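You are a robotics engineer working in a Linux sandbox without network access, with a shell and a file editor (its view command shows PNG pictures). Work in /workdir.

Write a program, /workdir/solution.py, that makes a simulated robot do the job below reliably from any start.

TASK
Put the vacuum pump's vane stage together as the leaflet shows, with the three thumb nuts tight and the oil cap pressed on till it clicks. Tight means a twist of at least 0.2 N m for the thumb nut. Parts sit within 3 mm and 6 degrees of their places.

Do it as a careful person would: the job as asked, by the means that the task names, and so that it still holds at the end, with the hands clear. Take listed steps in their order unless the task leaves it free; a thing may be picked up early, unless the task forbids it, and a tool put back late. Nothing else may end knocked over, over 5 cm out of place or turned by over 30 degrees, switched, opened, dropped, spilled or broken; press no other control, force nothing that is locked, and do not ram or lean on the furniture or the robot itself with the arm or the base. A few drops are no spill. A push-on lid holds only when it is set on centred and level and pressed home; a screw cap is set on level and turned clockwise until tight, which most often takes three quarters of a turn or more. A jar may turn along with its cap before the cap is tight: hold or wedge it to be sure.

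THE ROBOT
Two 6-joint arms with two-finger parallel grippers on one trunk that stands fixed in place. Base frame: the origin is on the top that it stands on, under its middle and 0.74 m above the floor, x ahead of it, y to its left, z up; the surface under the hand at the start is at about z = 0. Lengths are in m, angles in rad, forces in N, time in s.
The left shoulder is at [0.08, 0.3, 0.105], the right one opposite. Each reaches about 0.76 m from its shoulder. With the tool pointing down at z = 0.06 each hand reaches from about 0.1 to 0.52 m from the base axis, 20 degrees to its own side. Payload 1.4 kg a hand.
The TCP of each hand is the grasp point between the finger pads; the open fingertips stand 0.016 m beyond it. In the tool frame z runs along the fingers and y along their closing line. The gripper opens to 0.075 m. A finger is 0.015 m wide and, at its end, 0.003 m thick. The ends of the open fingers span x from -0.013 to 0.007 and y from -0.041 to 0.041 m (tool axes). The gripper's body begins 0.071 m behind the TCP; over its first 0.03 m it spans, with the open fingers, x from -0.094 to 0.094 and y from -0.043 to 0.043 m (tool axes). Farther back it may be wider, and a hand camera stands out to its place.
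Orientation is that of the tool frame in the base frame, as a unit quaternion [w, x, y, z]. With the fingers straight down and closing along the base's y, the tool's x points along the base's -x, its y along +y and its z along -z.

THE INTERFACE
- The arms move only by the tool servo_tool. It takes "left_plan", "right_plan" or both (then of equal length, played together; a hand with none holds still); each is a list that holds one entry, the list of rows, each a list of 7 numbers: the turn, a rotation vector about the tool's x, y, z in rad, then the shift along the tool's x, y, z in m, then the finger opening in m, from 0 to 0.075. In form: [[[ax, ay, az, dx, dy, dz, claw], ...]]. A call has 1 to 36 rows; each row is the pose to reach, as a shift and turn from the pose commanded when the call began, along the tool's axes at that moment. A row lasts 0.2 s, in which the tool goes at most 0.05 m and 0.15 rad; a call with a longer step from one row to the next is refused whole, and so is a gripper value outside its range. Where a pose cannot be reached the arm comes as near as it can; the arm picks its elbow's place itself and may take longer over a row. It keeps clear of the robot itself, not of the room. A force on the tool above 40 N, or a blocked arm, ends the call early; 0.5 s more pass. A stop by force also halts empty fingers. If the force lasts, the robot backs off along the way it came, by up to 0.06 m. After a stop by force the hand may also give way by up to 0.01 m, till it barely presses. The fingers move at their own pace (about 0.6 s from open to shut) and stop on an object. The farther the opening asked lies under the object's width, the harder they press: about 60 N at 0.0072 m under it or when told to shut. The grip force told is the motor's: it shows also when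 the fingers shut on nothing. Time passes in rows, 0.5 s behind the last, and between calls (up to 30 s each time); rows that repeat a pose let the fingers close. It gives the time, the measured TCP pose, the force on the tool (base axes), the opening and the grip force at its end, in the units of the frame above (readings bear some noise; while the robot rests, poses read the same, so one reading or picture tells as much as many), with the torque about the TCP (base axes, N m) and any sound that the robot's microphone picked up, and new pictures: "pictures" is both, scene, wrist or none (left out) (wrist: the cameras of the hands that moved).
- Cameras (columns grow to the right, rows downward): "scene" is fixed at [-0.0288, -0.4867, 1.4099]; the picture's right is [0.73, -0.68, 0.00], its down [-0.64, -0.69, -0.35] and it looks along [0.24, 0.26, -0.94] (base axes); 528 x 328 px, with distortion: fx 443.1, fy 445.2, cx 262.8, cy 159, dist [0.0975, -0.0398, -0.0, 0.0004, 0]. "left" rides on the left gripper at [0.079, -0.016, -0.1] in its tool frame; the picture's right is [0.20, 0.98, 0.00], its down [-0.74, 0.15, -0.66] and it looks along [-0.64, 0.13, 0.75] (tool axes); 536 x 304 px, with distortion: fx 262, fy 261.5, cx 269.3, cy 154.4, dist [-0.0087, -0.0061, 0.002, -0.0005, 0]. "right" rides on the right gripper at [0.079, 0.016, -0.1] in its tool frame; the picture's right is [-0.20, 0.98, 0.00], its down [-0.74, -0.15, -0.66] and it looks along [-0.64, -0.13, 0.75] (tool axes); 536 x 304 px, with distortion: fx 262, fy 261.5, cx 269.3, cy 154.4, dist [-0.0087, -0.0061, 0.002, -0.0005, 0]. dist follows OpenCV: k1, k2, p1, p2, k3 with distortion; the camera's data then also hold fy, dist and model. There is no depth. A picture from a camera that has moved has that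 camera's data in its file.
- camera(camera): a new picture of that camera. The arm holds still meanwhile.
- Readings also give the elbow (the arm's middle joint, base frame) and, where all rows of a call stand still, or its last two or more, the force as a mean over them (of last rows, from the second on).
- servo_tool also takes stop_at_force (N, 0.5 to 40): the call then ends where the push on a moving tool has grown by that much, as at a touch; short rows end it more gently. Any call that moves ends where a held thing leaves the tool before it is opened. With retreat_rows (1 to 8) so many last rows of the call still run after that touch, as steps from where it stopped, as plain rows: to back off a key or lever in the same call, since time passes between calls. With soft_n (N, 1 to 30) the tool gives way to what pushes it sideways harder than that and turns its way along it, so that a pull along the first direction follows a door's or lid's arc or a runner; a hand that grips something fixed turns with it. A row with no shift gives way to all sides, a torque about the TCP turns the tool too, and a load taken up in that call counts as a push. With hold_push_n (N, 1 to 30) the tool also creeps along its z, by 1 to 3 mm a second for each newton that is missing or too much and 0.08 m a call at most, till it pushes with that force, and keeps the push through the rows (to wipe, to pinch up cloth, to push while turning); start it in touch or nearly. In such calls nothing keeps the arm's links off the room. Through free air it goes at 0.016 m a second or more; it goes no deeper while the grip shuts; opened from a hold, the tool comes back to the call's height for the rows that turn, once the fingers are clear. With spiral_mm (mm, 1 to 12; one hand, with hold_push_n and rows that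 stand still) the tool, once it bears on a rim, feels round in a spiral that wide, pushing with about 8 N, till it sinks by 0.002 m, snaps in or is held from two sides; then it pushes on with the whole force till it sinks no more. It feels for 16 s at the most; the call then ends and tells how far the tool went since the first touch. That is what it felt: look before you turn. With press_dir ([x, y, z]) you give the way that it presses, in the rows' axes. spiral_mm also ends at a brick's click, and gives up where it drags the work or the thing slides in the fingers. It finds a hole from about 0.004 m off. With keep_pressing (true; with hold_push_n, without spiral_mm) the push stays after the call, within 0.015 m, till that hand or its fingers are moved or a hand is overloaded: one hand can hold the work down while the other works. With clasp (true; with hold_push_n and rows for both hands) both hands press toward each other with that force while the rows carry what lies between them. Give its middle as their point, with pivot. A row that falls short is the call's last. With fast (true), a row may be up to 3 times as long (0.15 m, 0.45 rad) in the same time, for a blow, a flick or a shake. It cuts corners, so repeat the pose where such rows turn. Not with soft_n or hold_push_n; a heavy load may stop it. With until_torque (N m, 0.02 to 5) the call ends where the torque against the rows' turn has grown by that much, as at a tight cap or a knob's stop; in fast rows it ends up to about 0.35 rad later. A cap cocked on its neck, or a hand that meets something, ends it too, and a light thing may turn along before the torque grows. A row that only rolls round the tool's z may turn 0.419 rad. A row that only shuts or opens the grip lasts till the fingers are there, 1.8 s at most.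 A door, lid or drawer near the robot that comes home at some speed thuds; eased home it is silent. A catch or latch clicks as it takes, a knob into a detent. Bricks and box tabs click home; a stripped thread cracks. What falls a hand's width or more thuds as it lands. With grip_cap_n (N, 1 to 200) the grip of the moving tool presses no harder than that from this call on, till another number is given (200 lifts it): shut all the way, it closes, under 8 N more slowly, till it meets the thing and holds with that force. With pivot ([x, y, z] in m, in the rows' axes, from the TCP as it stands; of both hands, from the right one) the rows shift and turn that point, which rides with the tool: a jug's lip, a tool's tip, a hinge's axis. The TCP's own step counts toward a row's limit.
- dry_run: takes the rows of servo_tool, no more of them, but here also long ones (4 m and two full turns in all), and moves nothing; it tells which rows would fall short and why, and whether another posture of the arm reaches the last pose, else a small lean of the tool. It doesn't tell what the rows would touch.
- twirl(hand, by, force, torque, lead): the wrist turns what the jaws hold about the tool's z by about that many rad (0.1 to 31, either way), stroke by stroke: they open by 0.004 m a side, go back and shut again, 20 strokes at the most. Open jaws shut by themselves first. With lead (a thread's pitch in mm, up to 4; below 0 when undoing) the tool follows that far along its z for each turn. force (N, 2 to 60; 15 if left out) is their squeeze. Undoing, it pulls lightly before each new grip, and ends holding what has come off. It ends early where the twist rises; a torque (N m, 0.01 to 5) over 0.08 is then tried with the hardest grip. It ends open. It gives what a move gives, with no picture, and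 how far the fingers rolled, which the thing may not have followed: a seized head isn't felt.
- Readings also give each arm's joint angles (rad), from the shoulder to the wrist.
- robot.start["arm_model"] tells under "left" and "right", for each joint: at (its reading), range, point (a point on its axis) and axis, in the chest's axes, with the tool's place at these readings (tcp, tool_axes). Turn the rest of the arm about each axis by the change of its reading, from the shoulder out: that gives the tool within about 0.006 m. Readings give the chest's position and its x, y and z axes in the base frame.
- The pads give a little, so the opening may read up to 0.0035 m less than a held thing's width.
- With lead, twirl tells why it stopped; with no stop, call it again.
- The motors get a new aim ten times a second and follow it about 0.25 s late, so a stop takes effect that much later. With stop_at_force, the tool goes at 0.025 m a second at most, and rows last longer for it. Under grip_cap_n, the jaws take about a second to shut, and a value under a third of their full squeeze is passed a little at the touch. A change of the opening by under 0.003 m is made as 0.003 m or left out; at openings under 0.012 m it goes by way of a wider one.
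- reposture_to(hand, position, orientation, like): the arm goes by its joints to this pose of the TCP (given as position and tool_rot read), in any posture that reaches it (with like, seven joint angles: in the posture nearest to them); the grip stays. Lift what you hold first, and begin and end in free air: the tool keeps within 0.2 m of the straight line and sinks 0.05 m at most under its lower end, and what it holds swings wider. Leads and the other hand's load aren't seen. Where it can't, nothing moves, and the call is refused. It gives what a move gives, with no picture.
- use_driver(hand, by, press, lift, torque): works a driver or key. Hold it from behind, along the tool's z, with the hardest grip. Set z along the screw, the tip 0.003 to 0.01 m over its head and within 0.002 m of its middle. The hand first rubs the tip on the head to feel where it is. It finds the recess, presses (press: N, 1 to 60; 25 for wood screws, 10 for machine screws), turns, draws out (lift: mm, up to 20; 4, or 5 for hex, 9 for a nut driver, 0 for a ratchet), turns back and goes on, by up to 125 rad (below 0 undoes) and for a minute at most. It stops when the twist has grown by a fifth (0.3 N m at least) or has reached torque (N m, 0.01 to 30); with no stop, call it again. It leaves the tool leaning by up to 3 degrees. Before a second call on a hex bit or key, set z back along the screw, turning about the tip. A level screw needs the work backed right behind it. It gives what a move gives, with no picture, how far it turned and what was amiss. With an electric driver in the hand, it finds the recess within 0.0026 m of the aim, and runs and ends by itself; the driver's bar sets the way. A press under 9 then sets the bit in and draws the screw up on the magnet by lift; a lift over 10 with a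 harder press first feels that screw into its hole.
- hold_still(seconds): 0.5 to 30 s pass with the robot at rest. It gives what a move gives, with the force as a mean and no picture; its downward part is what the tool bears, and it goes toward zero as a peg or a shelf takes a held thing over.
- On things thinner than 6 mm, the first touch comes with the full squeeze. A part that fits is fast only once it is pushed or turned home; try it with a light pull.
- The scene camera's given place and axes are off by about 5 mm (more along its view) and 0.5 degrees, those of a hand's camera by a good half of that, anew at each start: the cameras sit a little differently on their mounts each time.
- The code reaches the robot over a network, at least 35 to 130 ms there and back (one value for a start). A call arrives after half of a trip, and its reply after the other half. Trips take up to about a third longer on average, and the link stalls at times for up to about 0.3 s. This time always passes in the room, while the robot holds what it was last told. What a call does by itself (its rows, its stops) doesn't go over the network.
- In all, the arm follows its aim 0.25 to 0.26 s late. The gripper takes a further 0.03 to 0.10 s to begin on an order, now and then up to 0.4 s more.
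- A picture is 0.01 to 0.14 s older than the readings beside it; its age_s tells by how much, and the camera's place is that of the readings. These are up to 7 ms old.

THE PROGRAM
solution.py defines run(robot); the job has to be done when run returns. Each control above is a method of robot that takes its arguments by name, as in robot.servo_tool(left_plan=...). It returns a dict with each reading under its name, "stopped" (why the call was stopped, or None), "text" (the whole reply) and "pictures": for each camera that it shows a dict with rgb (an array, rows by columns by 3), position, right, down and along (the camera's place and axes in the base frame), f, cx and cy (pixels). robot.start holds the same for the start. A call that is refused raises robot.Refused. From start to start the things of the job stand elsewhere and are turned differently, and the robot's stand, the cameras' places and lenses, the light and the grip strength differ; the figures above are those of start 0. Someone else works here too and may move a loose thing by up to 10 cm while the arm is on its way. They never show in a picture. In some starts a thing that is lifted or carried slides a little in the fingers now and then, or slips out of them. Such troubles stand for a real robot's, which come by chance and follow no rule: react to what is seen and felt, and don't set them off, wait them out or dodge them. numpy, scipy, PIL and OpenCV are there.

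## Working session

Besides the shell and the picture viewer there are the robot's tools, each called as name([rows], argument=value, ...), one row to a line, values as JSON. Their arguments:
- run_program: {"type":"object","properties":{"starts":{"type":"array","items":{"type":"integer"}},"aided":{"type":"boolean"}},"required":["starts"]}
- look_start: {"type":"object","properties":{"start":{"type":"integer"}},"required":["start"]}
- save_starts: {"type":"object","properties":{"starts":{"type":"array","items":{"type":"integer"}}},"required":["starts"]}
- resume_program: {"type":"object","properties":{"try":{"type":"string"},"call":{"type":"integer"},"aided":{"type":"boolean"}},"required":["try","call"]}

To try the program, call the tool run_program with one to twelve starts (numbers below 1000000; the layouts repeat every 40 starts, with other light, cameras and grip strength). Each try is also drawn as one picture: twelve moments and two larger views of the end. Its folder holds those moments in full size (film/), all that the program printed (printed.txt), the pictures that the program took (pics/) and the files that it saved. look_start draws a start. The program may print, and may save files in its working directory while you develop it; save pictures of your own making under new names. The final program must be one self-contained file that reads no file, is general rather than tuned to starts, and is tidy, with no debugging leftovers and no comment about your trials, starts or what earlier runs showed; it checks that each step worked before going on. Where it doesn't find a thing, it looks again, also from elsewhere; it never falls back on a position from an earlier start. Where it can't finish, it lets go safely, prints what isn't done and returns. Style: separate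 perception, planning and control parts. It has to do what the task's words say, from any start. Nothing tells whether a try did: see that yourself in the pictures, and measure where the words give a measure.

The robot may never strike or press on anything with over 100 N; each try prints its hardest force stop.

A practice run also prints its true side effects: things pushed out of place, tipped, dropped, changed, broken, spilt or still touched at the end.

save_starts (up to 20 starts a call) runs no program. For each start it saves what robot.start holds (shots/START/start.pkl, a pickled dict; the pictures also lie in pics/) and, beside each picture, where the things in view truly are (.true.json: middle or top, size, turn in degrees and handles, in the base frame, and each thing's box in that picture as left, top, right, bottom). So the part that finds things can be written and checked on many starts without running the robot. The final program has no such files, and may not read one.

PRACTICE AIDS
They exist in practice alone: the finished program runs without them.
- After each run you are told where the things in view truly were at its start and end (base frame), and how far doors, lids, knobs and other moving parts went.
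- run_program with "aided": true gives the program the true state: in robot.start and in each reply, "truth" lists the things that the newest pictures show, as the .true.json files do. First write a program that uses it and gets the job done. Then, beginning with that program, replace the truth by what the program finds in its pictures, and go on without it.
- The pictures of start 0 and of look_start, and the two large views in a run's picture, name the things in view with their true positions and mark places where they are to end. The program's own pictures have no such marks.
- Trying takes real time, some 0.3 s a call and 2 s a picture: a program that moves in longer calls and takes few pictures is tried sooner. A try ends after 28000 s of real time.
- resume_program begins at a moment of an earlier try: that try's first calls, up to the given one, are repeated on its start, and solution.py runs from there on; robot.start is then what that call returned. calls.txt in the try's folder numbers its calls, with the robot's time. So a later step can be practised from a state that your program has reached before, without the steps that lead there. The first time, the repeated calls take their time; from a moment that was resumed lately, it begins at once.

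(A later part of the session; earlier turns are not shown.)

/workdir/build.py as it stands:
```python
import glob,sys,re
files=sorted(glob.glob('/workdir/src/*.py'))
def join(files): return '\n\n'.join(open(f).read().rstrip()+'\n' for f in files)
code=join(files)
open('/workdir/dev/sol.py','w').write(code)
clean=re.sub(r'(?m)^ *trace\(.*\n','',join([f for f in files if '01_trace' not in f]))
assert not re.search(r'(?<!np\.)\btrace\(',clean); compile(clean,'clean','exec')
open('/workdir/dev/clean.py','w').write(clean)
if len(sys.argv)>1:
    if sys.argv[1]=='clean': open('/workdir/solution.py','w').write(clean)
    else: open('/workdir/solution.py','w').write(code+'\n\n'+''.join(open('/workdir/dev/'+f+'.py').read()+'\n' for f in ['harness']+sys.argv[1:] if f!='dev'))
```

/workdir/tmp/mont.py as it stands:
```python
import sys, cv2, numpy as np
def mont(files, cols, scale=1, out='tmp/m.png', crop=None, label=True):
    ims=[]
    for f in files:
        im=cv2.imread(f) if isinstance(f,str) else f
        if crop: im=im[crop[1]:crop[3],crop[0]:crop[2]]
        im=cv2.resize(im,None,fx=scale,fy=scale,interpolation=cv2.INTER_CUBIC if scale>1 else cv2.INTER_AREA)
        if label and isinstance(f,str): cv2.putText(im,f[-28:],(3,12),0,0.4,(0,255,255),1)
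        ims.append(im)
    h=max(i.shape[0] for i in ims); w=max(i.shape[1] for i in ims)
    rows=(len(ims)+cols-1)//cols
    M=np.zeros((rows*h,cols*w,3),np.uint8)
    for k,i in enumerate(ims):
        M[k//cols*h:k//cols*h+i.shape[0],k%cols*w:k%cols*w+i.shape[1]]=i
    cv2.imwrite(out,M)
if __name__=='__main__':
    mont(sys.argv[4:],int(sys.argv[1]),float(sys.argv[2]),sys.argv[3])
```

```bash
cd /workdir && dev/tr 61 | grep -v "dry every\|at grip\|doubt" | cut -c1-150 | head -70
```

```text
[122] found rotor 0.79 602 [352.  260.4  78.7] [0.49 0.45 0.74] 90
[127] grip rotor left yaw 33 pitch -2 40 52 aside 0.0 open 65 room 5 0.03
[132] gap 51.3 52.0
[133] in hand [-0.53  0.37 -0.02 -0.03  0.02 -0.31]
[134] presented [-0.3  0.5  0.4] [-2.6 -0.6 39.9]
[136] at 28 [0.4 0.9 0.3] [-3.   1.9 25.9]
[137] at 28 [-0.3  0.2  0.2] [-1.4 -0.  28. ]
[138] at 28 [-0.1 -0.6 -0.7] [-0.1 -0.2 28.3]
[139] at 18 [-0.3  0.5  1. ] [-1.4  0.1 24.7]
[141] spiral [-0.4  0.5  1. ] [-1.4  0.1 24.7]
[143] at 28 [-0.5  0.1 -1. ] [-0.4 -1.  28. ]
[144] at 28 [-0.5  0.1 -0.8] [-0.4  0.  28.1]
[145] at 18 [-0.  -0.3  0.7] [-1.1  1.1 24.5]
[147] spiral [-0.  -0.3  0.7] [-1.2  1.1 24.5]
[149] at 28 [-0.3 -0.5 -0.8] [-0.6 -0.4 29.2]
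[150] at 18 [-0.4  0.6  0.7] [-1.6 -0.3 24.6]
[152] spiral [-0.4  0.6  0.7] [-1.8 -0.3 24.7]
[154] at 28 [0.5 0.5 0.2] [-0.5  2.5 28.1]
[155] at 28 [-0.2  0.2  0.1] [ 0.1  0.2 29.2]
[156] at 18 [0.2 0.1 0.4] [-0.7  1.3 24.4]
[158] spiral [0.2 0.1 0.4] [-0.7  1.3 24.4]
[158] TROUBLE it does not go in
[161] presented [0.7 0.3 0.1] [-2.6  3.  13.4]
[163] at 4 [-0.6  0.2 -0.4] [-0.2 -0.9  8. ]
[164] at 4 [-0.5  0.2 -0.3] [ 0.3 -0.8  7.9]
[165] at 4 [-0.6  0.3 -0.3] [ 0.1 -0.9  7.9]
[166] at 4 [-0.6  0.3 -0.4] [-0.4 -1.   7.9]
[167] at 4 [-0.5  0.3 -0.3] [-0.3 -1.3  7.9]
[168] at -2 [-1.2  0.3  0.4] [ 0.1 -5.3  7.5]
[171] grip rotor left yaw -26 pitch 40 40 52 aside 0.0 open 68 room 1000 0.03
[176]   servo_tool left rows 32 t 450.9 gap 0.075 F [0.0, 4.7, 0.3] M [-0.04, 0.05, 0.0]  {'left hand out of reach, approached as far as the arm can':
[178] grip rotor left yaw -86 pitch 30 30 52 aside 0.0 open 68 room 1000 0.03
[186] gap 51.3 52.0
[187] in hand [-0.02 -0.2  -0.38  0.3   0.1   1.35]
[188] presented [-0.3  1.4 -0.4] [-6.8 -0.2 39.7]
[190] at 34 [0.2 0.5 0.3] [-1.4  0.1 34. ]
[191] at 28 [0.3 1.1 0.3] [ 0.3 -0.4 30.4]
[192] at 18 [-0.2  0.4 -0.3] [-0.5 -0.5 17. ]
[193] at 0 [-0.1  0.4  0.3] [-0.5  0.5 -0.1]
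[195] left True [-0.5  0.1 -0. ] [-0.4 -0.3  0.1]
[195] DONE rotor
[195] CHECKPOINT
[196] grip stator ring left yaw 133 pitch 20 20 11 aside 0.0 open 27 room 35 0.03
[201] gap 9.7 11.0
[202]   servo_tool left rows 7 t 500.9 gap 0.0 F [0.0, 0.7, -1.0] M [0.0, -0.04, 0.04] stopped in row 6 (left hand): the held thing left the tool; the
[202] TROUBLE it slipped out of the fingers
[206] found stator ring 0.78 1273 [128.6 471.9  14. ] [ 0. -0.  1.] 137
[207] lugs [   0.  -68.  -70.  -84. -121. -104.] 0.91
[209] grip stator ring left yaw 137 pitch 20 20 11 aside 0.0 open 27 room 37 0.03
[214] gap 9.5 11.0
[215] in hand [-1.76 -0.45 -5.29 -0.73  0.12  0.2 ]
[217] presented [-0.1  1.9  0.2] [-6.7 -0.8 63.5]
[219] at 61 [ 0.4  1.1 -0.1] [-5.7  1.9 59.3]
[221] at 61 [-0.3  1.1  0. ] [-3.2 -1.4 57.6]
[222] at 55 [0.5 1.7 0.3] [-2.3  1.1 54.7]
[223] at 55 [-0.1  1.   0.1] [-4.  -0.7 54.1]
[224] at 55 [ 0.2  0.6 -0.3] [-2.   1.  53.7]
[225] at 44 [ 0.   0.1 -0.1] [-0.5 -0.1 43.2]
[226] at 14 [ 0.  -0.3 -0.2] [-0.7 -0.1 13.1]
[228] left True [-0.1 -0.5  0.1] [ 0.2  0.2 -0.7]
[228] DONE stator ring
[228] CHECKPOINT
[230]   camera right rows 0 t None gap None F None M None  {'taken': ''}
```

```bash
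cd /workdir && python dev/view.py 61:604 131 133 139 156 166 170 -s 1.9 -z 10 -c 3 -W 440 -H 360
```

```text
(no output)
```

View /workdir/tmp/a.png

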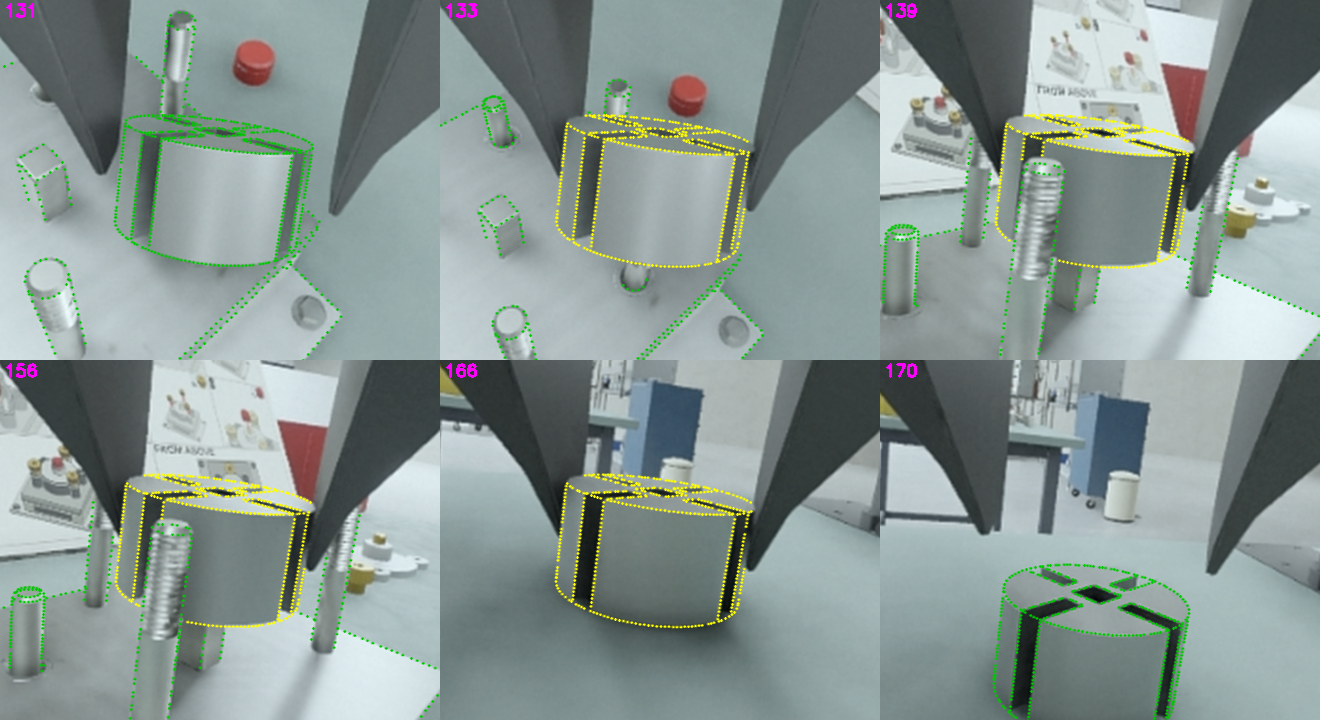

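```bash
cd /workdir; dev/tr 60:612 444 511 m | grep -v "dry every\|at grip\|doubt\|reposture" | cut -c1-170 | tail -48
```

```text
[467]   servo_tool left rows 5 t 1019.5 gap 0.019 F [-0.5, -0.1, 3.7] M [0.02, 0.07, 0.01]  
[468]   servo_tool left rows 4 t 1020.9 gap 0.005 F [-0.1, 0.0, 1.2] M [-0.05, 0.02, -0.02]  
[468] gap 5.0 15.4
[468] TROUBLE the fingers missed it
[469]   servo_tool left rows 3 t 1022.1 gap 0.012 F [0.1, 0.8, -0.1] M [0.01, 0.04, 0.0]  
[470]   servo_tool left rows 7 t 1024.2 gap 0.012 F [0.3, 0.0, 0.2] M [0.0, -0.02, -0.02]  
[471]   servo_tool left rows 7 t 1026.2 gap 0.012 F [0.1, -0.1, -0.4] M [0.02, -0.05, 0.03]  
[472]   servo_tool left rows 11 t 1029.2 gap 0.0749 F [-0.6, -0.2, -0.4] M [-0.02, -0.01, -0.03]  
[474] grip vane left yaw -1 pitch 19 0 27 aside 0.0 open 31 room 1 0.03
[475]   servo_tool left rows 22 t 1038.1 gap 0.0312 F [0.2, -0.2, 0.1] M [-0.04, -0.01, 0.01]  
[477]   servo_tool left rows 5 t 1040.8 gap 0.0312 F [0.8, -1.1, -0.2] M [-0.02, 0.03, 0.03]  
[478]   servo_tool left rows 7 t 1043.0 gap 0.0312 F [-0.2, 0.3, -0.5] M [-0.01, -0.01, 0.04]  
[479]   servo_tool left rows 5 t 1044.9 gap 0.0312 F [-0.4, -0.5, -0.1] M [-0.03, 0.04, 0.02]  
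[480]   servo_tool left rows 5 t 1046.8 gap 0.0312 F [-1.8, 1.4, 2.7] M [0.05, 0.03, 0.01]  
[481]   servo_tool left rows 4 t 1048.2 gap 0.0259 F [0.1, 0.9, 0.8] M [-0.03, 0.03, 0.0]  
[481] gap 25.9 27.0
[482]   servo_tool left rows 7 t 1050.2 gap 0.0259 F [-0.4, 0.7, -0.5] M [0.0, -0.01, -0.03]  
[482] in hand [ 0.23 -0.03 -0.52 -3.98 -0.    0.17]
[483]   servo_tool left rows 11 t 1053.4 gap 0.0259 F [0.7, -0.7, -1.4] M [-0.02, 0.04, 0.0]  
[483] presented [1.  1.2 0.1] [ 0.  -1.5 12.6]
[485]   servo_tool left rows 5 t 1056.0 gap 0.0259 F [0.5, 0.0, 0.3] M [-0.02, 0.04, -0.03]  
[485] at 4 [ 0.5  0.8 -0.3] [-1.6 -0.2  1.2]
[486]   servo_tool left rows 5 t 1057.8 gap 0.0259 F [0.0, 0.1, 0.1] M [0.04, 0.01, 0.03]  
[486] at 4 [ 0.8  0.7 -0.9] [-1.2  0.8  1.3]
[487]   servo_tool left rows 5 t 1059.7 gap 0.0259 F [0.3, -0.9, -0.7] M [0.02, 0.01, 0.0]  
[487] at 4 [ 0.9  0.6 -0.8] [-1.   0.5  1.4]
[488]   servo_tool left rows 5 t 1061.4 gap 0.0259 F [0.8, 0.0, 0.0] M [-0.03, 0.03, -0.04]  
[488] at 4 [ 0.9  0.6 -0.8] [-1.   0.1  2.5]
[489]   servo_tool left rows 5 t 1063.3 gap 0.0259 F [0.5, 0.0, 0.4] M [0.02, 0.06, -0.01]  
[489] at 4 [ 1.   0.4 -0.9] [-0.5 -0.5  3.7]
[490]   servo_tool left rows 5 t 1065.1 gap 0.0259 F [0.8, -0.3, 1.1] M [0.02, 0.05, -0.04]  
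[490] at -2 [-0.  0.  0.] [ 0.  -0.5  0.7]
[491]   servo_tool left rows 3 t 1066.5 gap 0.0379 F [0.5, 0.6, 0.3] M [-0.04, 0.03, -0.05]  
[492]   servo_tool left rows 7 t 1068.5 gap 0.0379 F [-0.5, 1.4, -0.3] M [0.02, -0.01, -0.02]  
[493]   servo_tool left rows 18 t 1073.2 gap 0.0749 F [-0.1, -0.8, 0.5] M [0.0, 0.04, 0.02]  
[495]   servo_tool left rows 30 t 1083.5 gap 0.0749 F [-0.3, 0.9, 0.6] M [0.03, 0.02, 0.02]  
[497] grip vane right yaw 44 pitch 45 -45 15 aside 0.0 open 31 room 33 0.03
[498]   servo_tool right rows 24 t 1090.0 gap 0.0317 F [0.8, -0.8, 2.5] M [-0.15, 0.04, -0.22]  
[500]   servo_tool right rows 7 t 1093.1 gap 0.0749 F [-0.3, -0.2, 0.0] M [0.01, -0.03, 0.03]  
[500] TROUBLE no grip on it is left to try
[502]   servo_tool right rows 7 t 1096.2 gap 0.0749 F [-0.8, -0.8, -0.2] M [0.02, 0.0, 0.03]  
[503]   servo_tool right rows 7 t 1098.2 gap 0.0749 F [-0.1, 0.1, 0.2] M [0.02, 0.0, 0.02]  
[504]   servo_tool right rows 22 t 1103.4 gap 0.0749 F [-0.9, -0.3, -0.6] M [-0.02, 0.0, 0.05]  
[506]   servo_tool left rows 30 t 1111.0 gap 0.0749 F [0.8, -0.4, -0.6] M [0.01, -0.01, 0.0]  
[508] grip vane left yaw 44 pitch 45 -45 15 aside 0.0 open 31 room 12 0.03
[509]   servo_tool left rows 30 t 1117.7 gap 0.0312 F [0.8, -0.8, 0.7] M [0.02, 0.04, -0.01] stopped in row 13 (left hand): the held thing left the tool; the commanded po
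[511]   servo_tool left rows 15 t 1122.5 gap 0.0749 F [0.2, -0.6, -0.4] M [0.0, -0.03, 0.06]  
[511] TROUBLE no grip on it is left to try
```

```bash
cd /workdir && cp -r src src_bak15 && python build.py full drop2 && awk 'length>120' dev/clean.py
```

```text
(no output)
```

run_program(starts=[644,652,658,648,659,660,669,673,641,646,667,674], aided=true)

```text
start 644: the program ran to its end; ended at 1916 s after 787 calls; force stops 0; side effects: none; picture: runs/062_start644/film.png
truly, at the start (base frame, m): slotted rotor middle [0.276, 0.612, 0.014], turned -15.0 degrees; stator ring middle [0.103, 0.479, 0.014], turned 43.0 degrees; vane middle [0.23, 0.003, 0.018], turned 0.0 degrees; end cover middle [0.369, -0.067, 0.016], turned 143.0 degrees; thumb nut middle [0.315, 0.458, 0.011], turned -125.0 degrees; thumb nut middle [0.354, 0.037, 0.011], turned 70.0 degrees; thumb nut middle [0.22, -0.077, 0.011], turned 10.0 degrees; oil cap middle [0.441, 0.332, 0.008], turned -73.0 degrees; parts bin middle [0.62, -0.28, 0.063], turned -92.0 degrees; leaflet middle [0.612, 0.07, 0.133], turned -96.0 degrees
truly, at the end (base frame, m): dowel pin middle [0.324, 0.259, 0.057], turned -165.0 degrees; stator ring middle [0.309, 0.3, 0.066], turned -90.0 degrees; end cover middle [0.295, 0.292, 0.095], turned 150.0 degrees; thumb nut middle [0.347, 0.3, 0.099], turned -119.0 degrees; thumb nut middle [0.277, 0.341, 0.099], turned 58.0 degrees; thumb nut middle [0.277, 0.259, 0.099], turned 17.0 degrees; oil cap middle [0.3, 0.3, 0.11], turned -121.0 degrees
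vane: it slipped out of the fingers
vane: it slipped out of the fingers
end cover: it slipped out of the fingers
thumb nut: it slipped out of the fingers
thumb nut: it slipped out of the fingers
thumb nut: it does not go in
The vane stage is together, the nuts are tight and the cap is on.

start 652: the program ran to its end; ended at 1763 s after 692 calls; force stops 0; side effects: none; picture: runs/062_start652/film.png
truly, at the start (base frame, m): dowel pin middle [0.38, 0.632, 0.021], turned -90.0 degrees; dowel pin middle [0.38, 0.588, 0.021], turned -90.0 degrees; slotted rotor middle [0.301, 0.463, 0.014], turned 69.0 degrees; stator ring middle [0.424, 0.246, 0.014], turned -77.0 degrees; vane middle [0.23, 0.079, 0.018], turned 0.0 degrees; vane middle [0.23, 0.041, 0.018], turned 0.0 degrees; vane middle [0.23, 0.003, 0.018], turned 0.0 degrees; end cover middle [0.339, -0.1, 0.016], turned -148.0 degrees; thumb nut middle [0.294, 0.162, 0.011], turned -83.0 degrees; thumb nut middle [0.165, 0.383, 0.011], turned -115.0 degrees; thumb nut middle [0.103, 0.04, 0.011], turned -172.0 degrees; oil cap middle [0.067, 0.506, 0.008], turned -96.0 degrees; parts bin middle [0.62, -0.28, 0.063], turned -92.0 degrees; leaflet middle [0.625, 0.073, 0.133], turned -90.0 degrees
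truly, at the end (base frame, m): dowel pin middle [0.323, 0.259, 0.057], turned 124.0 degrees; stator ring middle [0.309, 0.3, 0.066], turned -90.0 degrees; end cover middle [0.31, 0.301, 0.095], turned -90.0 degrees; thumb nut middle [0.347, 0.3, 0.099], turned -105.0 degrees; thumb nut middle [0.277, 0.259, 0.099], turned -74.0 degrees; thumb nut middle [0.277, 0.341, 0.099], turned 51.0 degrees; oil cap middle [0.3, 0.301, 0.11], turned -53.0 degrees
dowel pin: it slipped out of the fingers
dowel pin: it does not go in
rotor: it slipped out of the fingers
vane: it slipped out of the fingers
thumb nut: it slipped out of the fingers
thumb nut: it slipped out of the fingers
The vane stage is together, the nuts are tight and the cap is on.

start 658: the program ran to its end; ended at 1763 s after 429 calls; force stops 0; side effects: none; picture: runs/062_start658/film.png
truly, at the start (base frame, m): dowel pin middle [0.38, 0.632, 0.021], turned -90.0 degrees; dowel pin middle [0.38, 0.588, 0.021], turned -90.0 degrees; slotted rotor middle [0.181, 0.615, 0.014], turned 12.0 degrees; stator ring middle [0.346, 0.479, 0.014], turned 1.0 degrees; end cover middle [0.329, -0.069, 0.016], turned -74.0 degrees; thumb nut middle [0.073, 0.155, 0.011], turned -8.0 degrees; thumb nut middle [0.17, 0.39, 0.011], turned 137.0 degrees; thumb nut middle [0.06, 0.072, 0.011], turned -27.0 degrees; oil cap middle [0.466, 0.517, 0.008], turned -159.0 degrees; parts bin middle [0.62, -0.28, 0.063], turned -92.0 degrees; leaflet middle [0.602, 0.061, 0.133], turned -86.0 degrees
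truly, at the end (base frame, m): slotted rotor middle [0.13, 0.35, 0.026], turned 99.0 degrees; stator ring middle [0.346, 0.478, 0.014], turned 0.0 degrees; end cover middle [0.329, -0.069, 0.016], turned -74.0 degrees; thumb nut middle [0.073, 0.155, 0.011], turned -8.0 degrees; thumb nut middle [0.17, 0.39, 0.011], turned 137.0 degrees; thumb nut middle [0.06, 0.072, 0.011], turned -27.0 degrees; oil cap middle [0.466, 0.517, 0.008], turned -159.0 degrees
dowel pin: it slipped out of the fingers
rotor: it slipped out of the fingers
ile "solution.py", line 2206, in search
    raise Impasse("found no " + ", no ".join(kind.name for kind in kinds))
<run_path>.Impasse: found no rotor

Not done: 1 x rotor, 1 x stator ring, 4 x vane, 1 x end cover, 3 x thumb nut, 1 x oil cap.

start 648: the program ran to its end; ended at 2229 s after 880 calls; force stops 0; side effects: none; picture: runs/062_start648/film.png
truly, at the start (base frame, m): slotted rotor middle [0.503, 0.503, 0.014], turned -44.0 degrees; stator ring middle [0.218, 0.383, 0.014], turned 77.0 degrees; end cover middle [0.119, 0.126, 0.016], turned 121.0 degrees; thumb nut middle [0.378, 0.037, 0.011], turned 50.0 degrees; thumb nut middle [0.305, -0.037, 0.011], turned -14.0 degrees; thumb nut middle [0.438, 0.199, 0.011], turned 92.0 degrees; oil cap middle [0.245, 0.593, 0.008], turned 108.0 degrees; parts bin middle [0.62, -0.38, 0.063], turned -92.0 degrees; leaflet middle [0.57, -0.06, 0.133], turned -96.0 degrees
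truly, at the end (base frame, m): stator ring middle [0.309, 0.2, 0.066], turned -90.0 degrees; end cover middle [0.31, 0.201, 0.095], turned -90.0 degrees; thumb nut middle [0.277, 0.241, 0.099], turned 85.0 degrees; thumb nut middle [0.277, 0.159, 0.099], turned -143.0 degrees; thumb nut middle [0.347, 0.2, 0.099], turned 165.0 degrees; oil cap middle [0.3, 0.201, 0.11], turned -107.0 degrees
rotor: it slipped out of the fingers
vane: it slipped out of the fingers
vane: it slipped out of the fingers
thumb nut: it slipped out of the fingers
oil cap: it slipped out of the fingers
oil cap: it does not go in
oil cap: it is not where it seemed to be
oil cap: it does not go in
oil cap: it does not go in
oil cap: it is not where it seemed to be
oil cap: the fingers do not get to it
The vane stage is together, the nuts are tight and the cap is on.

start 659: the program ran to its end; ended at 485 s after 192 calls; force stops 0; side effects: none; picture: runs/062_start659/film.png
truly, at the start (base frame, m): dowel pin middle [0.38, 0.432, 0.021], turned -90.0 degrees; dowel pin middle [0.38, 0.388, 0.021], turned -90.0 degrees; slotted rotor middle [0.523, 0.337, 0.014], turned 87.0 degrees; stator ring middle [0.107, 0.128, 0.014], turned 80.0 degrees; vane middle [0.23, -0.197, 0.018], turned 0.0 degrees; end cover middle [0.33, -0.325, 0.016], turned 118.0 degrees; thumb nut middle [0.415, 0.02, 0.011], turned -22.0 degrees; thumb nut middle [0.283, -0.085, 0.011], turned -111.0 degrees; thumb nut middle [0.402, 0.223, 0.011], turned 142.0 degrees; oil cap middle [0.322, -0.033, 0.008], turned 163.0 degrees; leaflet middle [0.569, -0.132, 0.133], turned -95.0 degrees; parts bin middle [0.62, -0.48, 0.063], turned -92.0 degrees; oil can middle [0.66, 0.6, 0.093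], turned -75.0 degrees
truly, at the end (base frame, m): dowel pin middle [0.323, 0.141, 0.057], turned 46.0 degrees; slotted rotor middle [0.297, 0.1, 0.066], turned 0.0 degrees; stator ring middle [0.165, 0.111, 0.047], turned -152.0 degrees; vane middle [0.23, -0.083, 0.018], turned 0.0 degrees; vane middle [0.23, -0.121, 0.018], turned 0.0 degrees; vane middle [0.23, -0.159, 0.018], turned 0.0 degrees; vane middle [0.23, -0.197, 0.018], turned 0.0 degrees; end cover middle [0.33, -0.325, 0.016], turned 118.0 degrees; thumb nut middle [0.415, 0.02, 0.011], turned -22.0 degrees; thumb nut middle [0.283, -0.085, 0.011], turned -111.0 degrees; thumb nut middle [0.402, 0.223, 0.011], turned 142.0 degrees; oil cap middle [0.322, -0.033, 0.008], turned 163.0 degrees
dowel pin: it slipped out of the fingers
dowel pin: it is not where it seemed to be
stator ring: it slipped out of the fingers
stator ring: no grip on it is left to try
stator ring: there is no way to grip it
stator ring: there is no way to grip it
stator ring: there is no way to grip it
stator ring: there is no way to grip it
stator ring: there is no way to grip it
stator ring: there is no way to grip it
stator ring: there is no way to grip it
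stator ring: there is no way to grip it
stator ring: there is no way to grip it
stator ring: there is no way to grip it
stator ring: there is no way to grip it
stator ring: there is no way to grip it
stator ring: there is no way to grip it
stator ring: there is no way to grip it
^^^^^^^^^^^^^^^^^^^^^^
  File "solution.py", line 2056, in persist
    raise Impasse(f"{name}: giving up")
<run_path>.Impasse: stator ring: giving up

Not done: 1 x stator ring, 4 x vane, 1 x end cover, 3 x thumb nut, 1 x oil cap.

start 660: the program ran to its end; ended at 1754 s after 682 calls; force stops 0; side effects: none; picture: runs/062_start660/film.png
truly, at the start (base frame, m): dowel pin middle [0.38, 0.432, 0.021], turned -90.0 degrees; dowel pin middle [0.38, 0.388, 0.021], turned -90.0 degrees; slotted rotor middle [0.412, 0.516, 0.014], turned -1.0 degrees; stator ring middle [0.149, 0.072, 0.014], turned 169.0 degrees; vane middle [0.23, -0.083, 0.018], turned 0.0 degrees; vane middle [0.23, -0.121, 0.018], turned 0.0 degrees; vane middle [0.23, -0.159, 0.018], turned 0.0 degrees; vane middle [0.23, -0.197, 0.018], turned 0.0 degrees; end cover middle [0.342, -0.16, 0.016], turned -4.0 degrees; thumb nut middle [0.141, -0.177, 0.011], turned -18.0 degrees; thumb nut middle [0.194, -0.019, 0.011], turned -92.0 degrees; thumb nut middle [0.324, -0.035, 0.011], turned 150.0 degrees; oil cap middle [0.308, 0.489, 0.008], turned 104.0 degrees; leaflet middle [0.585, -0.164, 0.133], turned -82.0 degrees; parts bin middle [0.62, -0.48, 0.063], turned -92.0 degrees; oil can middle [0.66, 0.6, 0.093], turned -75.0 degrees
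truly, at the end (base frame, m): dowel pin middle [0.323, 0.059, 0.057], turned -147.0 degrees; dowel pin middle [0.323, 0.141, 0.057], turned 136.0 degrees; stator ring middle [0.309, 0.1, 0.066], turned -90.0 degrees; end cover middle [0.296, 0.109, 0.095], turned 30.0 degrees; thumb nut middle [0.277, 0.059, 0.099], turned 105.0 degrees; thumb nut middle [0.347, 0.1, 0.099], turned -80.0 degrees; thumb nut middle [0.277, 0.141, 0.099], turned -158.0 degrees; oil cap middle [0.3, 0.1, 0.11], turned 102.0 degrees
dowel pin: it slipped out of the fingers
stator ring: it slipped out of the fingers
vane: it slipped out of the fingers
vane: it slipped out of the fingers
end cover: it slipped out of the fingers
thumb nut: it is not where it seemed to be
The vane stage is together, the nuts are tight and the cap is on.

start 669: the program ran to its end; ended at 1787 s after 712 calls; force stops 0; side effects: none; picture: runs/062_start669/film.png
truly, at the start (base frame, m): dowel pin middle [0.38, 0.432, 0.021], turned -90.0 degrees; dowel pin middle [0.38, 0.388, 0.021], turned -90.0 degrees; slotted rotor middle [0.249, 0.576, 0.014], turned 177.0 degrees; stator ring middle [0.133, 0.446, 0.014], turned -175.0 degrees; end cover middle [0.327, -0.25, 0.016], turned -127.0 degrees; thumb nut middle [0.147, 0.053, 0.011], turned -98.0 degrees; thumb nut middle [0.169, -0.014, 0.011], turned 135.0 degrees; thumb nut middle [0.298, -0.06, 0.011], turned -33.0 degrees; oil cap middle [0.458, 0.12, 0.008], turned -20.0 degrees; leaflet middle [0.567, -0.159, 0.133], turned -87.0 degrees; parts bin middle [0.62, -0.48, 0.063], turned -92.0 degrees; oil can middle [0.66, 0.6, 0.093], turned -75.0 degrees
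truly, at the end (base frame, m): stator ring middle [0.309, 0.1, 0.066], turned -90.0 degrees; end cover middle [0.295, 0.092, 0.095], turned 150.0 degrees; thumb nut middle [0.277, 0.059, 0.099], turned 59.0 degrees; thumb nut middle [0.347, 0.1, 0.099], turned 143.0 degrees; thumb nut middle [0.277, 0.141, 0.099], turned -76.0 degrees; oil cap middle [0.3, 0.1, 0.11], turned -20.0 degrees
dowel pin: it slipped out of the fingers
rotor: it slipped out of the fingers
stator ring: it slipped out of the fingers
vane: it slipped out of the fingers
vane: there is no way to grip it
vane: it slipped out of the fingers
thumb nut: it is not where it seemed to be
oil cap: it is not where it seemed to be
The vane stage is together, the nuts are tight and the cap is on.

start 673: the program ran to its end; ended at 1752 s after 693 calls; force stops 1, the hardest at 40 N; side effects: none; picture: runs/062_start673/film.png
truly, at the start (base frame, m): dowel pin middle [0.38, 0.432, 0.021], turned -90.0 degrees; dowel pin middle [0.38, 0.388, 0.021], turned -90.0 degrees; slotted rotor middle [0.072, 0.477, 0.014], turned 73.0 degrees; stator ring middle [0.23, 0.328, 0.014], turned 160.0 degrees; end cover middle [0.368, -0.17, 0.016], turned 146.0 degrees; thumb nut middle [0.28, -0.014, 0.011], turned 173.0 degrees; thumb nut middle [0.329, -0.052, 0.011], turned 84.0 degrees; thumb nut middle [0.394, 0.191, 0.011], turned -65.0 degrees; oil cap middle [0.146, 0.147, 0.008], turned -99.0 degrees; leaflet middle [0.612, -0.118, 0.133], turned -90.0 degrees; parts bin middle [0.62, -0.48, 0.063], turned -92.0 degrees; oil can middle [0.66, 0.6, 0.093], turned -75.0 degrees
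truly, at the end (base frame, m): stator ring middle [0.309, 0.1, 0.066], turned -90.0 degrees; end cover middle [0.295, 0.092, 0.095], turned 150.0 degrees; thumb nut middle [0.277, 0.059, 0.099], turned -176.0 degrees; thumb nut middle [0.277, 0.141, 0.099], turned 90.0 degrees; thumb nut middle [0.347, 0.1, 0.099], turned -155.0 degrees; oil cap middle [0.3, 0.101, 0.11], turned -157.0 degrees; parts bin middle [0.62, -0.48, 0.063], turned -92.0 degrees
vane: it slipped out of the fingers
end cover: it slipped out of the fingers
thumb nut: it slipped out of the fingers
thumb nut: it slipped out of the fingers
thumb nut: it slipped out of the fingers
oil cap: it is not where it seemed to be
oil cap: it slipped out of the fingers
The vane stage is together, the nuts are tight and the cap is on.

start 641: the program ran to its end; ended at 2032 s after 786 calls; force stops 0; side effects: none; picture: runs/062_start641/film.png
truly, at the start (base frame, m): dowel pin middle [0.38, 0.132, 0.021], turned -90.0 degrees; slotted rotor middle [0.568, -0.001, 0.014], turned -143.0 degrees; stator ring middle [0.266, 0.148, 0.014], turned -156.0 degrees; vane middle [0.23, -0.383, 0.018], turned 0.0 degrees; vane middle [0.23, -0.421, 0.018], turned 0.0 degrees; vane middle [0.23, -0.459, 0.018], turned 0.0 degrees; vane middle [0.23, -0.497, 0.018], turned 0.0 degrees; end cover middle [0.342, -0.426, 0.016], turned 174.0 degrees; thumb nut middle [0.092, -0.459, 0.011], turned 121.0 degrees; thumb nut middle [0.192, -0.133, 0.011], turned -104.0 degrees; thumb nut middle [0.36, -0.008, 0.011], turned 19.0 degrees; oil cap middle [0.297, -0.055, 0.008], turned 24.0 degrees; oil can middle [0.66, 0.3, 0.093], turned -75.0 degrees
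truly, at the end (base frame, m): stator ring middle [0.309, -0.2, 0.066], turned -90.0 degrees; end cover middle [0.295, -0.208, 0.096], turned 150.0 degrees; thumb nut middle [0.277, -0.241, 0.099], turned 164.0 degrees; thumb nut middle [0.347, -0.2, 0.099], turned 13.0 degrees; thumb nut middle [0.277, -0.159, 0.099], turned 33.0 degrees; oil cap middle [0.3, -0.199, 0.11], turned 124.0 degrees; leaflet middle [0.58, -0.357, 0.133], turned -101.0 degrees
rotor: it slipped out of the fingers
rotor: it is not where it seemed to be
rotor: it sticks on the way in
vane: it slipped out of the fingers
vane: it slipped out of the fingers
end cover: it slipped out of the fingers
oil cap: it is not where it seemed to be
oil cap: it slipped out of the fingers
The vane stage is together, the nuts are tight and the cap is on.

start 646: the program ran to its end; ended at 1845 s after 762 calls; force stops 0; side effects: none; picture: runs/062_start646/film.png
truly, at the start (base frame, m): dowel pin middle [0.38, 0.332, 0.021], turned -90.0 degrees; dowel pin middle [0.38, 0.288, 0.021], turned -90.0 degrees; slotted rotor middle [0.263, 0.456, 0.014], turned 41.0 degrees; stator ring middle [0.258, 0.258, 0.014], turned 65.0 degrees; vane middle [0.23, -0.183, 0.018], turned 0.0 degrees; vane middle [0.23, -0.221, 0.018], turned 0.0 degrees; vane middle [0.23, -0.259, 0.018], turned 0.0 degrees; vane middle [0.23, -0.297, 0.018], turned 0.0 degrees; end cover middle [0.37, -0.274, 0.016], turned 170.0 degrees; thumb nut middle [0.337, -0.135, 0.011], turned -29.0 degrees; thumb nut middle [0.116, -0.095, 0.011], turned 81.0 degrees; thumb nut middle [0.331, -0.39, 0.011], turned -6.0 degrees; oil cap middle [0.431, 0.019, 0.008], turned 156.0 degrees; leaflet middle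 [0.59, -0.207, 0.133], turned -89.0 degrees; oil can middle [0.66, 0.5, 0.093], turned -75.0 degrees; parts bin middle [0.62, -0.58, 0.063], turned -92.0 degrees
truly, at the end (base frame, m): dowel pin middle [0.323, -0.041, 0.057], turned 85.0 degrees; stator ring middle [0.309, 0.0, 0.066], turned -90.0 degrees; end cover middle [0.295, -0.008, 0.096], turned 150.0 degrees; thumb nut middle [0.277, -0.041, 0.099], turned -62.0 degrees; thumb nut middle [0.347, 0.0, 0.099], turned 70.0 degrees; thumb nut middle [0.277, 0.041, 0.099], turned 134.0 degrees; oil cap middle [0.3, 0.001, 0.11], turned -107.0 degrees
dowel pin: it slipped out of the fingers
dowel pin: it slipped out of the fingers
vane: it slipped out of the fingers
thumb nut: it slipped out of the fingers
thumb nut: it slipped out of the fingers
The vane stage is together, the nuts are tight and the cap is on.

start 667: the program ran to its end; ended at 2015 s after 825 calls; force stops 0; side effects: none; picture: runs/062_start667/film.png
truly, at the start (base frame, m): dowel pin middle [0.38, 0.282, 0.021], turned -90.0 degrees; dowel pin middle [0.38, 0.238, 0.021], turned -90.0 degrees; slotted rotor middle [0.225, 0.122, 0.014], turned 2.0 degrees; stator ring middle [0.256, 0.365, 0.014], turned -132.0 degrees; vane middle [0.23, -0.233, 0.018], turned 0.0 degrees; vane middle [0.23, -0.271, 0.018], turned 0.0 degrees; vane middle [0.23, -0.309, 0.018], turned 0.0 degrees; end cover middle [0.353, -0.426, 0.016], turned -129.0 degrees; thumb nut middle [0.133, 0.025, 0.011], turned -90.0 degrees; thumb nut middle [0.353, -0.187, 0.011], turned -138.0 degrees; thumb nut middle [0.547, -0.01, 0.011], turned -34.0 degrees; oil cap middle [0.152, 0.238, 0.008], turned -85.0 degrees;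 leaflet middle [0.593, -0.31, 0.133], turned -77.0 degrees; oil can middle [0.66, 0.45, 0.093], turned -75.0 degrees; parts bin middle [0.62, -0.63, 0.063], turned -92.0 degrees
truly, at the end (base frame, m): stator ring middle [0.309, -0.05, 0.066], turned -90.0 degrees; end cover middle [0.295, -0.041, 0.095], turned 30.0 degrees; thumb nut middle [0.277, -0.009, 0.099], turned -137.0 degrees; thumb nut middle [0.347, -0.05, 0.099], turned 21.0 degrees; thumb nut middle [0.277, -0.091, 0.099], turned -3.0 degrees; oil cap middle [0.3, -0.049, 0.11], turned 88.0 degrees; leaflet middle [0.593, -0.31, 0.133], turned -77.0 degrees
stator ring: it slipped out of the fingers
vane: it slipped out of the fingers
vane: it slipped out of the fingers
thumb nut: it slipped out of the fingers
thumb nut: it does not go in
oil cap: it slipped out of the fingers
The vane stage is together, the nuts are tight and the cap is on.

start 674: the program ran to its end; ended at 5918 s after 1367 calls; force stops 0; side effects: vp rotor on the floor; picture: runs/062_start674/film.png
truly, at the start (base frame, m): slotted rotor middle [0.103, -0.163, 0.014], turned -80.0 degrees; stator ring middle [0.341, -0.096, 0.014], turned 63.0 degrees; end cover middle [0.343, -0.498, 0.016], turned 132.0 degrees; thumb nut middle [0.064, -0.478, 0.011], turned -69.0 degrees; thumb nut middle [0.147, -0.28, 0.011], turned 28.0 degrees; oil cap middle [0.433, -0.252, 0.008], turned 34.0 degrees; leaflet middle [0.583, -0.426, 0.133], turned -84.0 degrees; oil can middle [0.66, 0.2, 0.093], turned -75.0 degrees
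truly, at the end (base frame, m): stator ring middle [0.341, -0.096, 0.014], turned 63.0 degrees; vane middle [0.23, -0.559, 0.018], turned 0.0 degrees; vane middle [0.23, -0.597, 0.018], turned 0.0 degrees; end cover middle [0.343, -0.498, 0.016], turned 132.0 degrees; thumb nut middle [0.198, -0.34, 0.011], turned 113.0 degrees; thumb nut middle [0.064, -0.478, 0.011], turned -69.0 degrees; thumb nut middle [0.147, -0.28, 0.011], turned 28.0 degrees; oil cap middle [0.42, -0.312, 0.008], turned 34.0 degrees; leaflet middle [0.583, -0.426, 0.133], turned -84.0 degrees
dowel pin: it slipped out of the fingers
rotor: it slipped out of the fingers
rotor: it is not where it seemed to be
rotor: it is not where it seemed to be
rotor: it is not where it seemed to be
rotor: it is not where it seemed to be
rotor: it is not where it seemed to be
rotor: it is not where it seemed to be
ile "solution.py", line 2206, in search
    raise Impasse("found no " + ", no ".join(kind.name for kind in kinds))
<run_path>.Impasse: found no rotor

Not done: 1 x rotor, 1 x stator ring, 4 x vane, 1 x end cover, 3 x thumb nut, 1 x oil cap.
```

```bash
cd /workdir; for s in 658 659 674; do echo "== $s"; awk '/FORCED DROP (rotor|stator)/{p=1} p' runs/062_start$s/trace.txt | grep -v "     see \|servo_tool.*\]  $\|reposture\|dry \|at grip\|doubt" | cut -c1-130 | head -22; done; grep -n -B3 "passed its limit" runs/062_start673/trace.txt | cut -c1-220
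```

```text
== 658
[80] FORCED DROP rotor 12 [297.7  299.93 118.88]
[82]   camera right rows 0 t None gap None F None M None  {'taken': ''}
[82] TRUTH [([0.13, 0.35, 0.026], 90, 99.0)]
[82] TROUBLE it slipped out of the fingers
[86] found rotor 0.82 644 [122.1 352.1  26. ] [-0.99 -0.17  0.  ] -80
[86] phantom
[88] found rotor 0.79 234 [224.7 154.4  25.9] [-1.   -0.02 -0.  ] -41
[90] phantom
[96] found rotor 0.85 412 [118.9 350.4  24.4] [-0.98 -0.18  0.01] 10
[96] phantom
[97] found rotor 0.83 452 [121.3 351.2  26. ] [-0.99 -0.16 -0.  ] -81
[97] phantom
[99] found rotor 0.71 442 [226.5 110.6  23.9] [-1.    0.02 -0.  ] -73
[101] phantom
[109] found rotor 0.83 366 [122.4 350.   26. ] [-0.99 -0.16  0.  ] -80
[112]   servo_tool right rows 29 t 332.6 gap 0.0 F [-0.9, -2.8, 0.3] M [-0.06, 0.01, 0.0]  {'right hand out of reach, approached a
[119] found rotor 0.71 292 [233.4  86.5  26. ] [-1.    0.01  0.  ] -44
[127] found rotor 0.86 432 [121.6 351.4  26. ] [-0.99 -0.17 -0.  ] -80
[136] found rotor 0.77 276 [227.4  97.1  24.1] [-1.   -0.01  0.  ] -68
[140] found rotor 0.73 372 [227.4  56.5  24.1] [-1.   -0.01 -0.  ] -21
[142] phantom
[150] found rotor 0.75 244 [239.4 364.9  40. ] [-1.   -0.01 -0.03] -52
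== 659
[119] FORCED DROP stator ring 13 [160.39 110.76 163.34]
[121]   camera right rows 0 t None gap None F None M None  {'taken': ''}
[121] TRUTH [([0.17, 0.108, 0.047], 90, -138.0)]
[121] TROUBLE it slipped out of the fingers
[132] found stator ring 0.77 1099 [174.9 105.5  49.4] [ 0.65 -0.76  0.  ] 137
[134] lugs [  0. -46. -61. -73. -73. -35.] -0.51
[136] lugs [  0. -41. -37. -64. -70. -31.] -0.5
[139] grip stator ring right yaw -47 pitch -40 50 11 aside 0.0 open 15 room 0 0.03
[140] no room to open
[144] lugs [  0.   9.  26. -31.  -5.   7.] -0.03
[144] TROUBLE no grip on it is left to try
[150] lugs [  0. -30. -41. -68. -51. -19.] -0.5
[150] TROUBLE there is no way to grip it
[154] lugs [  0. -34. -44. -65. -51. -28.] -0.5
[154] TROUBLE there is no way to grip it
[157] lugs [  0. -48. -59. -82. -87. -50.] -0.51
[157] TROUBLE there is no way to grip it
[160] lugs [  0. -39. -63. -75. -64. -46.] -0.51
[160] TROUBLE there is no way to grip it
[163] lugs [  0. -27. -45. -64. -61. -40.] -0.51
[163] TROUBLE there is no way to grip it
[166] lugs [  0. -54. -42. -74. -62. -44.] -0.51
== 674
1448-[438]      see thumb nut sup 0.58 len  274 chi   1.8 [-0.1 -0.2  0.   0.6  0.5 -0.7]
1449-[438] at grip [ 0.19 -0.13 -0.13 -1.04  0.29 -0.72]
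1450-[439]   servo_tool left rows 5 t 1162.9 gap 0.0132 F [0.2, 2.3, 1.1] M [0.02, 0.02, 0.02]  
1451:[440]   servo_tool left rows 7 t 1164.2 gap 0.0111 F [-0.8, 0.4, 0.0] M [0.0, 0.03, 0.02] stopped in row 4 (left hand): the force on the tool passed its limit at 40 N (the readings are from after the stop); the comm
```

```bash
cd /workdir && dev/tr 62:658 82 112 v | grep -v reposture | cut -c1-150 | head -60; echo; grep -v "     see \|servo_tool.*\]  $\|reposture\|dry \|at grip\|doubt" runs/062_start674/trace.txt | awk '/rotor/{p=1} p' | cut -c1-150 | sed -n 2,30p
```

```text
[82]   camera right rows 0 t None gap None F None M None  {'taken': ''}
[82] TRUTH [([0.13, 0.35, 0.026], 90, 99.0)]
[82] TROUBLE it slipped out of the fingers
[83]   servo_tool left rows 7 t 193.8 gap 0.0 F [-0.2, 0.1, -0.2] M [-0.03, 0.0, -0.01]  
[84]   servo_tool left rows 7 t 196.0 gap 0.0 F [-0.8, -0.2, -0.5] M [0.0, 0.03, -0.01]  
[85]   servo_tool left rows 6 t 198.0 gap 0.0 F [-0.4, -0.3, 0.7] M [0.04, 0.05, 0.03]  
[85]      see pump base sup 0.85 len  841 chi   5.6 [-0.2  0.   0.2  1.   0.4 -0.5]
[85]      see stator ri sup 0.79 len 1135 chi  48.2 [ 0.  -0.  -0.5 -1.3 -0.8 -0.3]
[85]      see dowel pin sup 0.63 len   70 chi   4.4 [-0.9 -0.1 -0.   0.1  1.1  0. ]
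[85]      see dowel pin sup 0.57 len   68 chi   0.8 [ 0.1 -0.  -0.  -0.  -0.2 -0. ]
[86]   servo_tool left rows 16 t 207.1 gap 0.0 F [0.0, -1.1, 0.6] M [-0.01, 0.02, 0.04]  
[86]      see pump base sup 0.78 len 1357 chi   3.6 [-0.2  0.1 -0.  -0.1 -0.   0.2]
[86]      see stator ri sup 0.77 len  278 chi   4.9 [-0.   0.1  0.2 -0.4  0.3 -0.4]
[86]      see dowel pin sup 0.76 len   84 chi   2.1 [ 0.1 -0.1  0.   0.1 -0.3  0.2]
[86] found rotor 0.82 644 [122.1 352.1  26. ] [-0.99 -0.17  0.  ] -80
[86] phantom
[88]   servo_tool left rows 21 t 217.9 gap 0.0 F [0.1, 0.6, -0.7] M [-0.01, 0.0, 0.0]  
[88]      see pump base sup 0.82 len 1304 chi   2.5 [-0.   0.1  0.1 -0.6 -0.5  0.3]
[88]      see vane rack sup 0.93 len  188 chi   1.2 [0.  0.  0.1 0.4 0.1 0.1]
[88]      see dowel pin sup 0.74 len   86 chi   1.6 [ 0.1  0.1 -0.   0.2 -0.1  0.1]
[88] found rotor 0.79 234 [224.7 154.4  25.9] [-1.   -0.02 -0.  ] -41
[90]   servo_tool left rows 15 t 226.9 gap 0.0749 F [0.6, 0.1, -0.4] M [0.0, -0.04, -0.01]  
[90]      see vane rack sup 0.87 len  212 chi   1.5 [-0.1 -0.   0.1  0.6 -0.3  1.5]
[90]      see end cover sup 0.78 len  782 chi   3.4 [ 0.   0.1 -0.1 -0.6  0.5 -0.8]
[90]      see rotor     sup 0.37 len  562 chi  61.5 [-1.3 -1.2  0.7  4.2 -4.8 -1.3]
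[90]      see vane      sup 0.82 len   68 chi   0.3 [ 0.3  0.  -0.  -0.1 -0.2 -0. ]
[90]      see vane      sup 0.84 len   50 chi   0.2 [ 0.1  0.1 -0.3  0.  -0.2  0. ]
[90] phantom
[92]   servo_tool left rows 25 t 233.7 gap 0.0 F [0.8, 0.0, 0.0] M [-0.02, -0.02, 0.03]  
[92]      see pump base sup 0.90 len 1320 chi   3.3 [-0.   0.3  0.2 -0.4  0.4 -0.4]
[92]      see stator ri sup 0.72 len  923 chi   7.2 [ 0.   0.  -0.1  0.2  0.6 -0.4]
[92]      see dowel pin sup 0.64 len   64 chi   0.6 [-0.  -0.2  0.  -0.1 -0.   0.2]
[92]      see dowel pin sup 0.84 len   70 chi   1.0 [ 0.  -0.1  0.   0.3 -0.   0.1]
[94]   servo_tool left rows 22 t 244.8 gap 0.0 F [0.8, -0.9, 0.0] M [0.04, 0.01, 0.03]  
[94]      see pump base sup 0.81 len 1153 chi   5.3 [ 0.1 -0.1 -0.   0.1  0.3 -1. ]
[96]   servo_tool left rows 8 t 253.2 gap 0.0 F [1.5, 0.1, 0.3] M [-0.02, -0.03, -0.02]  
[96]      see pump base sup 0.88 len 1498 chi   8.0 [-0.  -0.4  0.1  0.5 -0.6  0.4]
[96]      see stator ri sup 0.84 len  568 chi   4.3 [ 0.   0.1 -0.   0.2 -0.5 -0.3]
[96]      see pin rack  sup 0.95 len  300 chi   0.3 [-0.1 -0.1 -0.   0.   0.1 -0.1]
[96]      see dowel pin sup 0.71 len   80 chi   2.3 [-0.1  0.1  0.   0.2  0.1 -0. ]
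[96] found rotor 0.85 412 [118.9 350.4  24.4] [-0.98 -0.18  0.01] 10
[96] phantom
[97]   servo_tool left rows 9 t 261.0 gap 0.0 F [-0.6, 0.2, 0.7] M [0.01, 0.02, 0.05]  
[97]      see pump base sup 0.88 len  916 chi   3.5 [ 0.   0.   0.2 -0.3  0.9 -0.5]
[97]      see stator ri sup 0.83 len  536 chi   5.6 [ 0.   0.   0.2  0.5  0.1 -0.3]
[97] found rotor 0.83 452 [121.3 351.2  26. ] [-0.99 -0.16 -0.  ] -81
[97] phantom
[99]   servo_tool left rows 15 t 270.2 gap 0.0 F [0.8, 0.6, -0.3] M [0.0, -0.01, -0.01]  
[99]      see pump base sup 0.83 len  482 chi   3.0 [-0.2  0.  -0.4  0.2 -0.7  0. ]
[99]      see vane rack sup 0.83 len  232 chi   4.2 [-0.1  0.1  0.   0.7 -0.4  0.3]
[99]      see dowel pin sup 0.62 len   74 chi   1.7 [ 0.1  0.1  0.  -0.  -0.2  0.3]
[99]      see vane      sup 0.84 len   60 chi   0.2 [ 0.3 -0.  -0.3 -0.   0.  -0. ]
[99] found rotor 0.71 442 [226.5 110.6  23.9] [-1.    0.02 -0.  ] -73
[101]   servo_tool left rows 13 t 280.8 gap 0.0749 F [0.4, -0.8, 0.0] M [0.0, 0.0, 0.01]  
[101]      see vane rack sup 0.96 len  260 chi   3.9 [-0.2 -0.1  0.2 -0.5 -1.1  1.1]
[101]      see pump base sup 0.91 len  358 chi   8.2 [ 0.1  0.2 -0.2  0.2 -0.5 -0.4]
[101]      see end cover sup 0.73 len  350 chi   4.1 [ 0.  -0.  -0.2  0.3  0.7 -0.1]
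[101]      see rotor     sup 0.22 len  500 chi  30.4 [ 0.1  0.2 -0.5  1.5 -0.8  1. ]
[101]      see vane      sup 0.74 len   78 chi   0.2 [ 0.2  0.2  0.3  0.   0.2 -0. ]
[101]      see vane      sup 0.75 len   78 chi   0.6 [-0.1  0.1  0.2 -0.   0.2  0.1]

[10] found oil cap 0.74 76 [ 429.5 -249.3    8. ] [-0.  0.  1.] 0
[16] found leaflet 0.94 438 [ 570.1 -434.9  132.5] [-0. -0.  1.] 6
[18] found pump base 0.77 1106 [ 294.8 -298.3   51.5] [0. 0. 1.] -1
[18] found end cover 0.81 526 [ 340.3 -480.8   15.5] [0. 0. 1.] 101
[18] found thumb nut 0.87 120 [ 191.1 -336.1   11. ] [ 0. -0.  1.] 0
[20] found thumb nut 0.92 72 [ 140.2 -280.3   11. ] [ 0. -0.  1.] 0
[22] found vane rack 0.93 342 [ 231.  -538.8    6.3] [-0. -0.  1.] 1
[22] found thumb nut 0.91 96 [  62.9 -477.4   11. ] [-0.  0.  1.] 0
[22] CHECKPOINT
[24] grip dowel pin right yaw 90 pitch 10 10 8 aside 0.0 open 24 room 8 0.03
[31] gap 6.4 8.0
[32] in hand [ 0.16  0.12  0.21  0.33 -0.06  1.28]
[32] FORCED DROP dowel pin 10 [ 375.45 -176.25  136.92]
[33]   servo_tool right rows 17 t 107.8 gap 0.0 F [0.5, 0.2, 1.4] M [0.01, 0.02, 0.05]  {'heard': 'thud'}
[34]   camera right rows 0 t None gap None F None M None  {'taken': ''}
[34] TRUTH [([0.472, -0.18, 0.004], 90, -107.0)]
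[34] TROUBLE it slipped out of the fingers
[37] found dowel pin 1.1 110 [ 469.7 -172.8    3.9] [-0.96  0.28  0.  ] -106
[41] grip dowel pin right yaw 16 pitch 10 10 8 aside 0.0 open 24 room 9 0.03
[45] gap 6.6 8.0
[46] in hand [ 0.04 -0.34 -0.22 -0.89 -0.02 -0.55]
[47] presented [-0.1  0.4  0. ] [-3.2  0.7 28. ]
[49] at 16 [-0.2 -0.   0. ] [-0.  -0.7 15.2]
[50] at 5 [ 0.  -0.2 -0. ] [-0.1 -0.1 10.1]
[51]   servo_tool right rows 2 t 165.4 gap 0.0066 F [-5.1, -0.8, 11.5] M [-0.02, 0.06, 0.04]  {'the right tool went since the first touch': [-0.0002, 
[51] spiral [-0.9 -1.  -0. ] [0.2 0.1 4.4]
[53] at 0 [-0.3 -0.7 -0. ] [ 0.2 -0.   4.5]
[55] pressed [-0.4 -0.5 -0. ] [-0.3 -0.   0.1]
[57] left True [-0.2 -0.2 -0. ] [-0.3 -0.   0.1]
```

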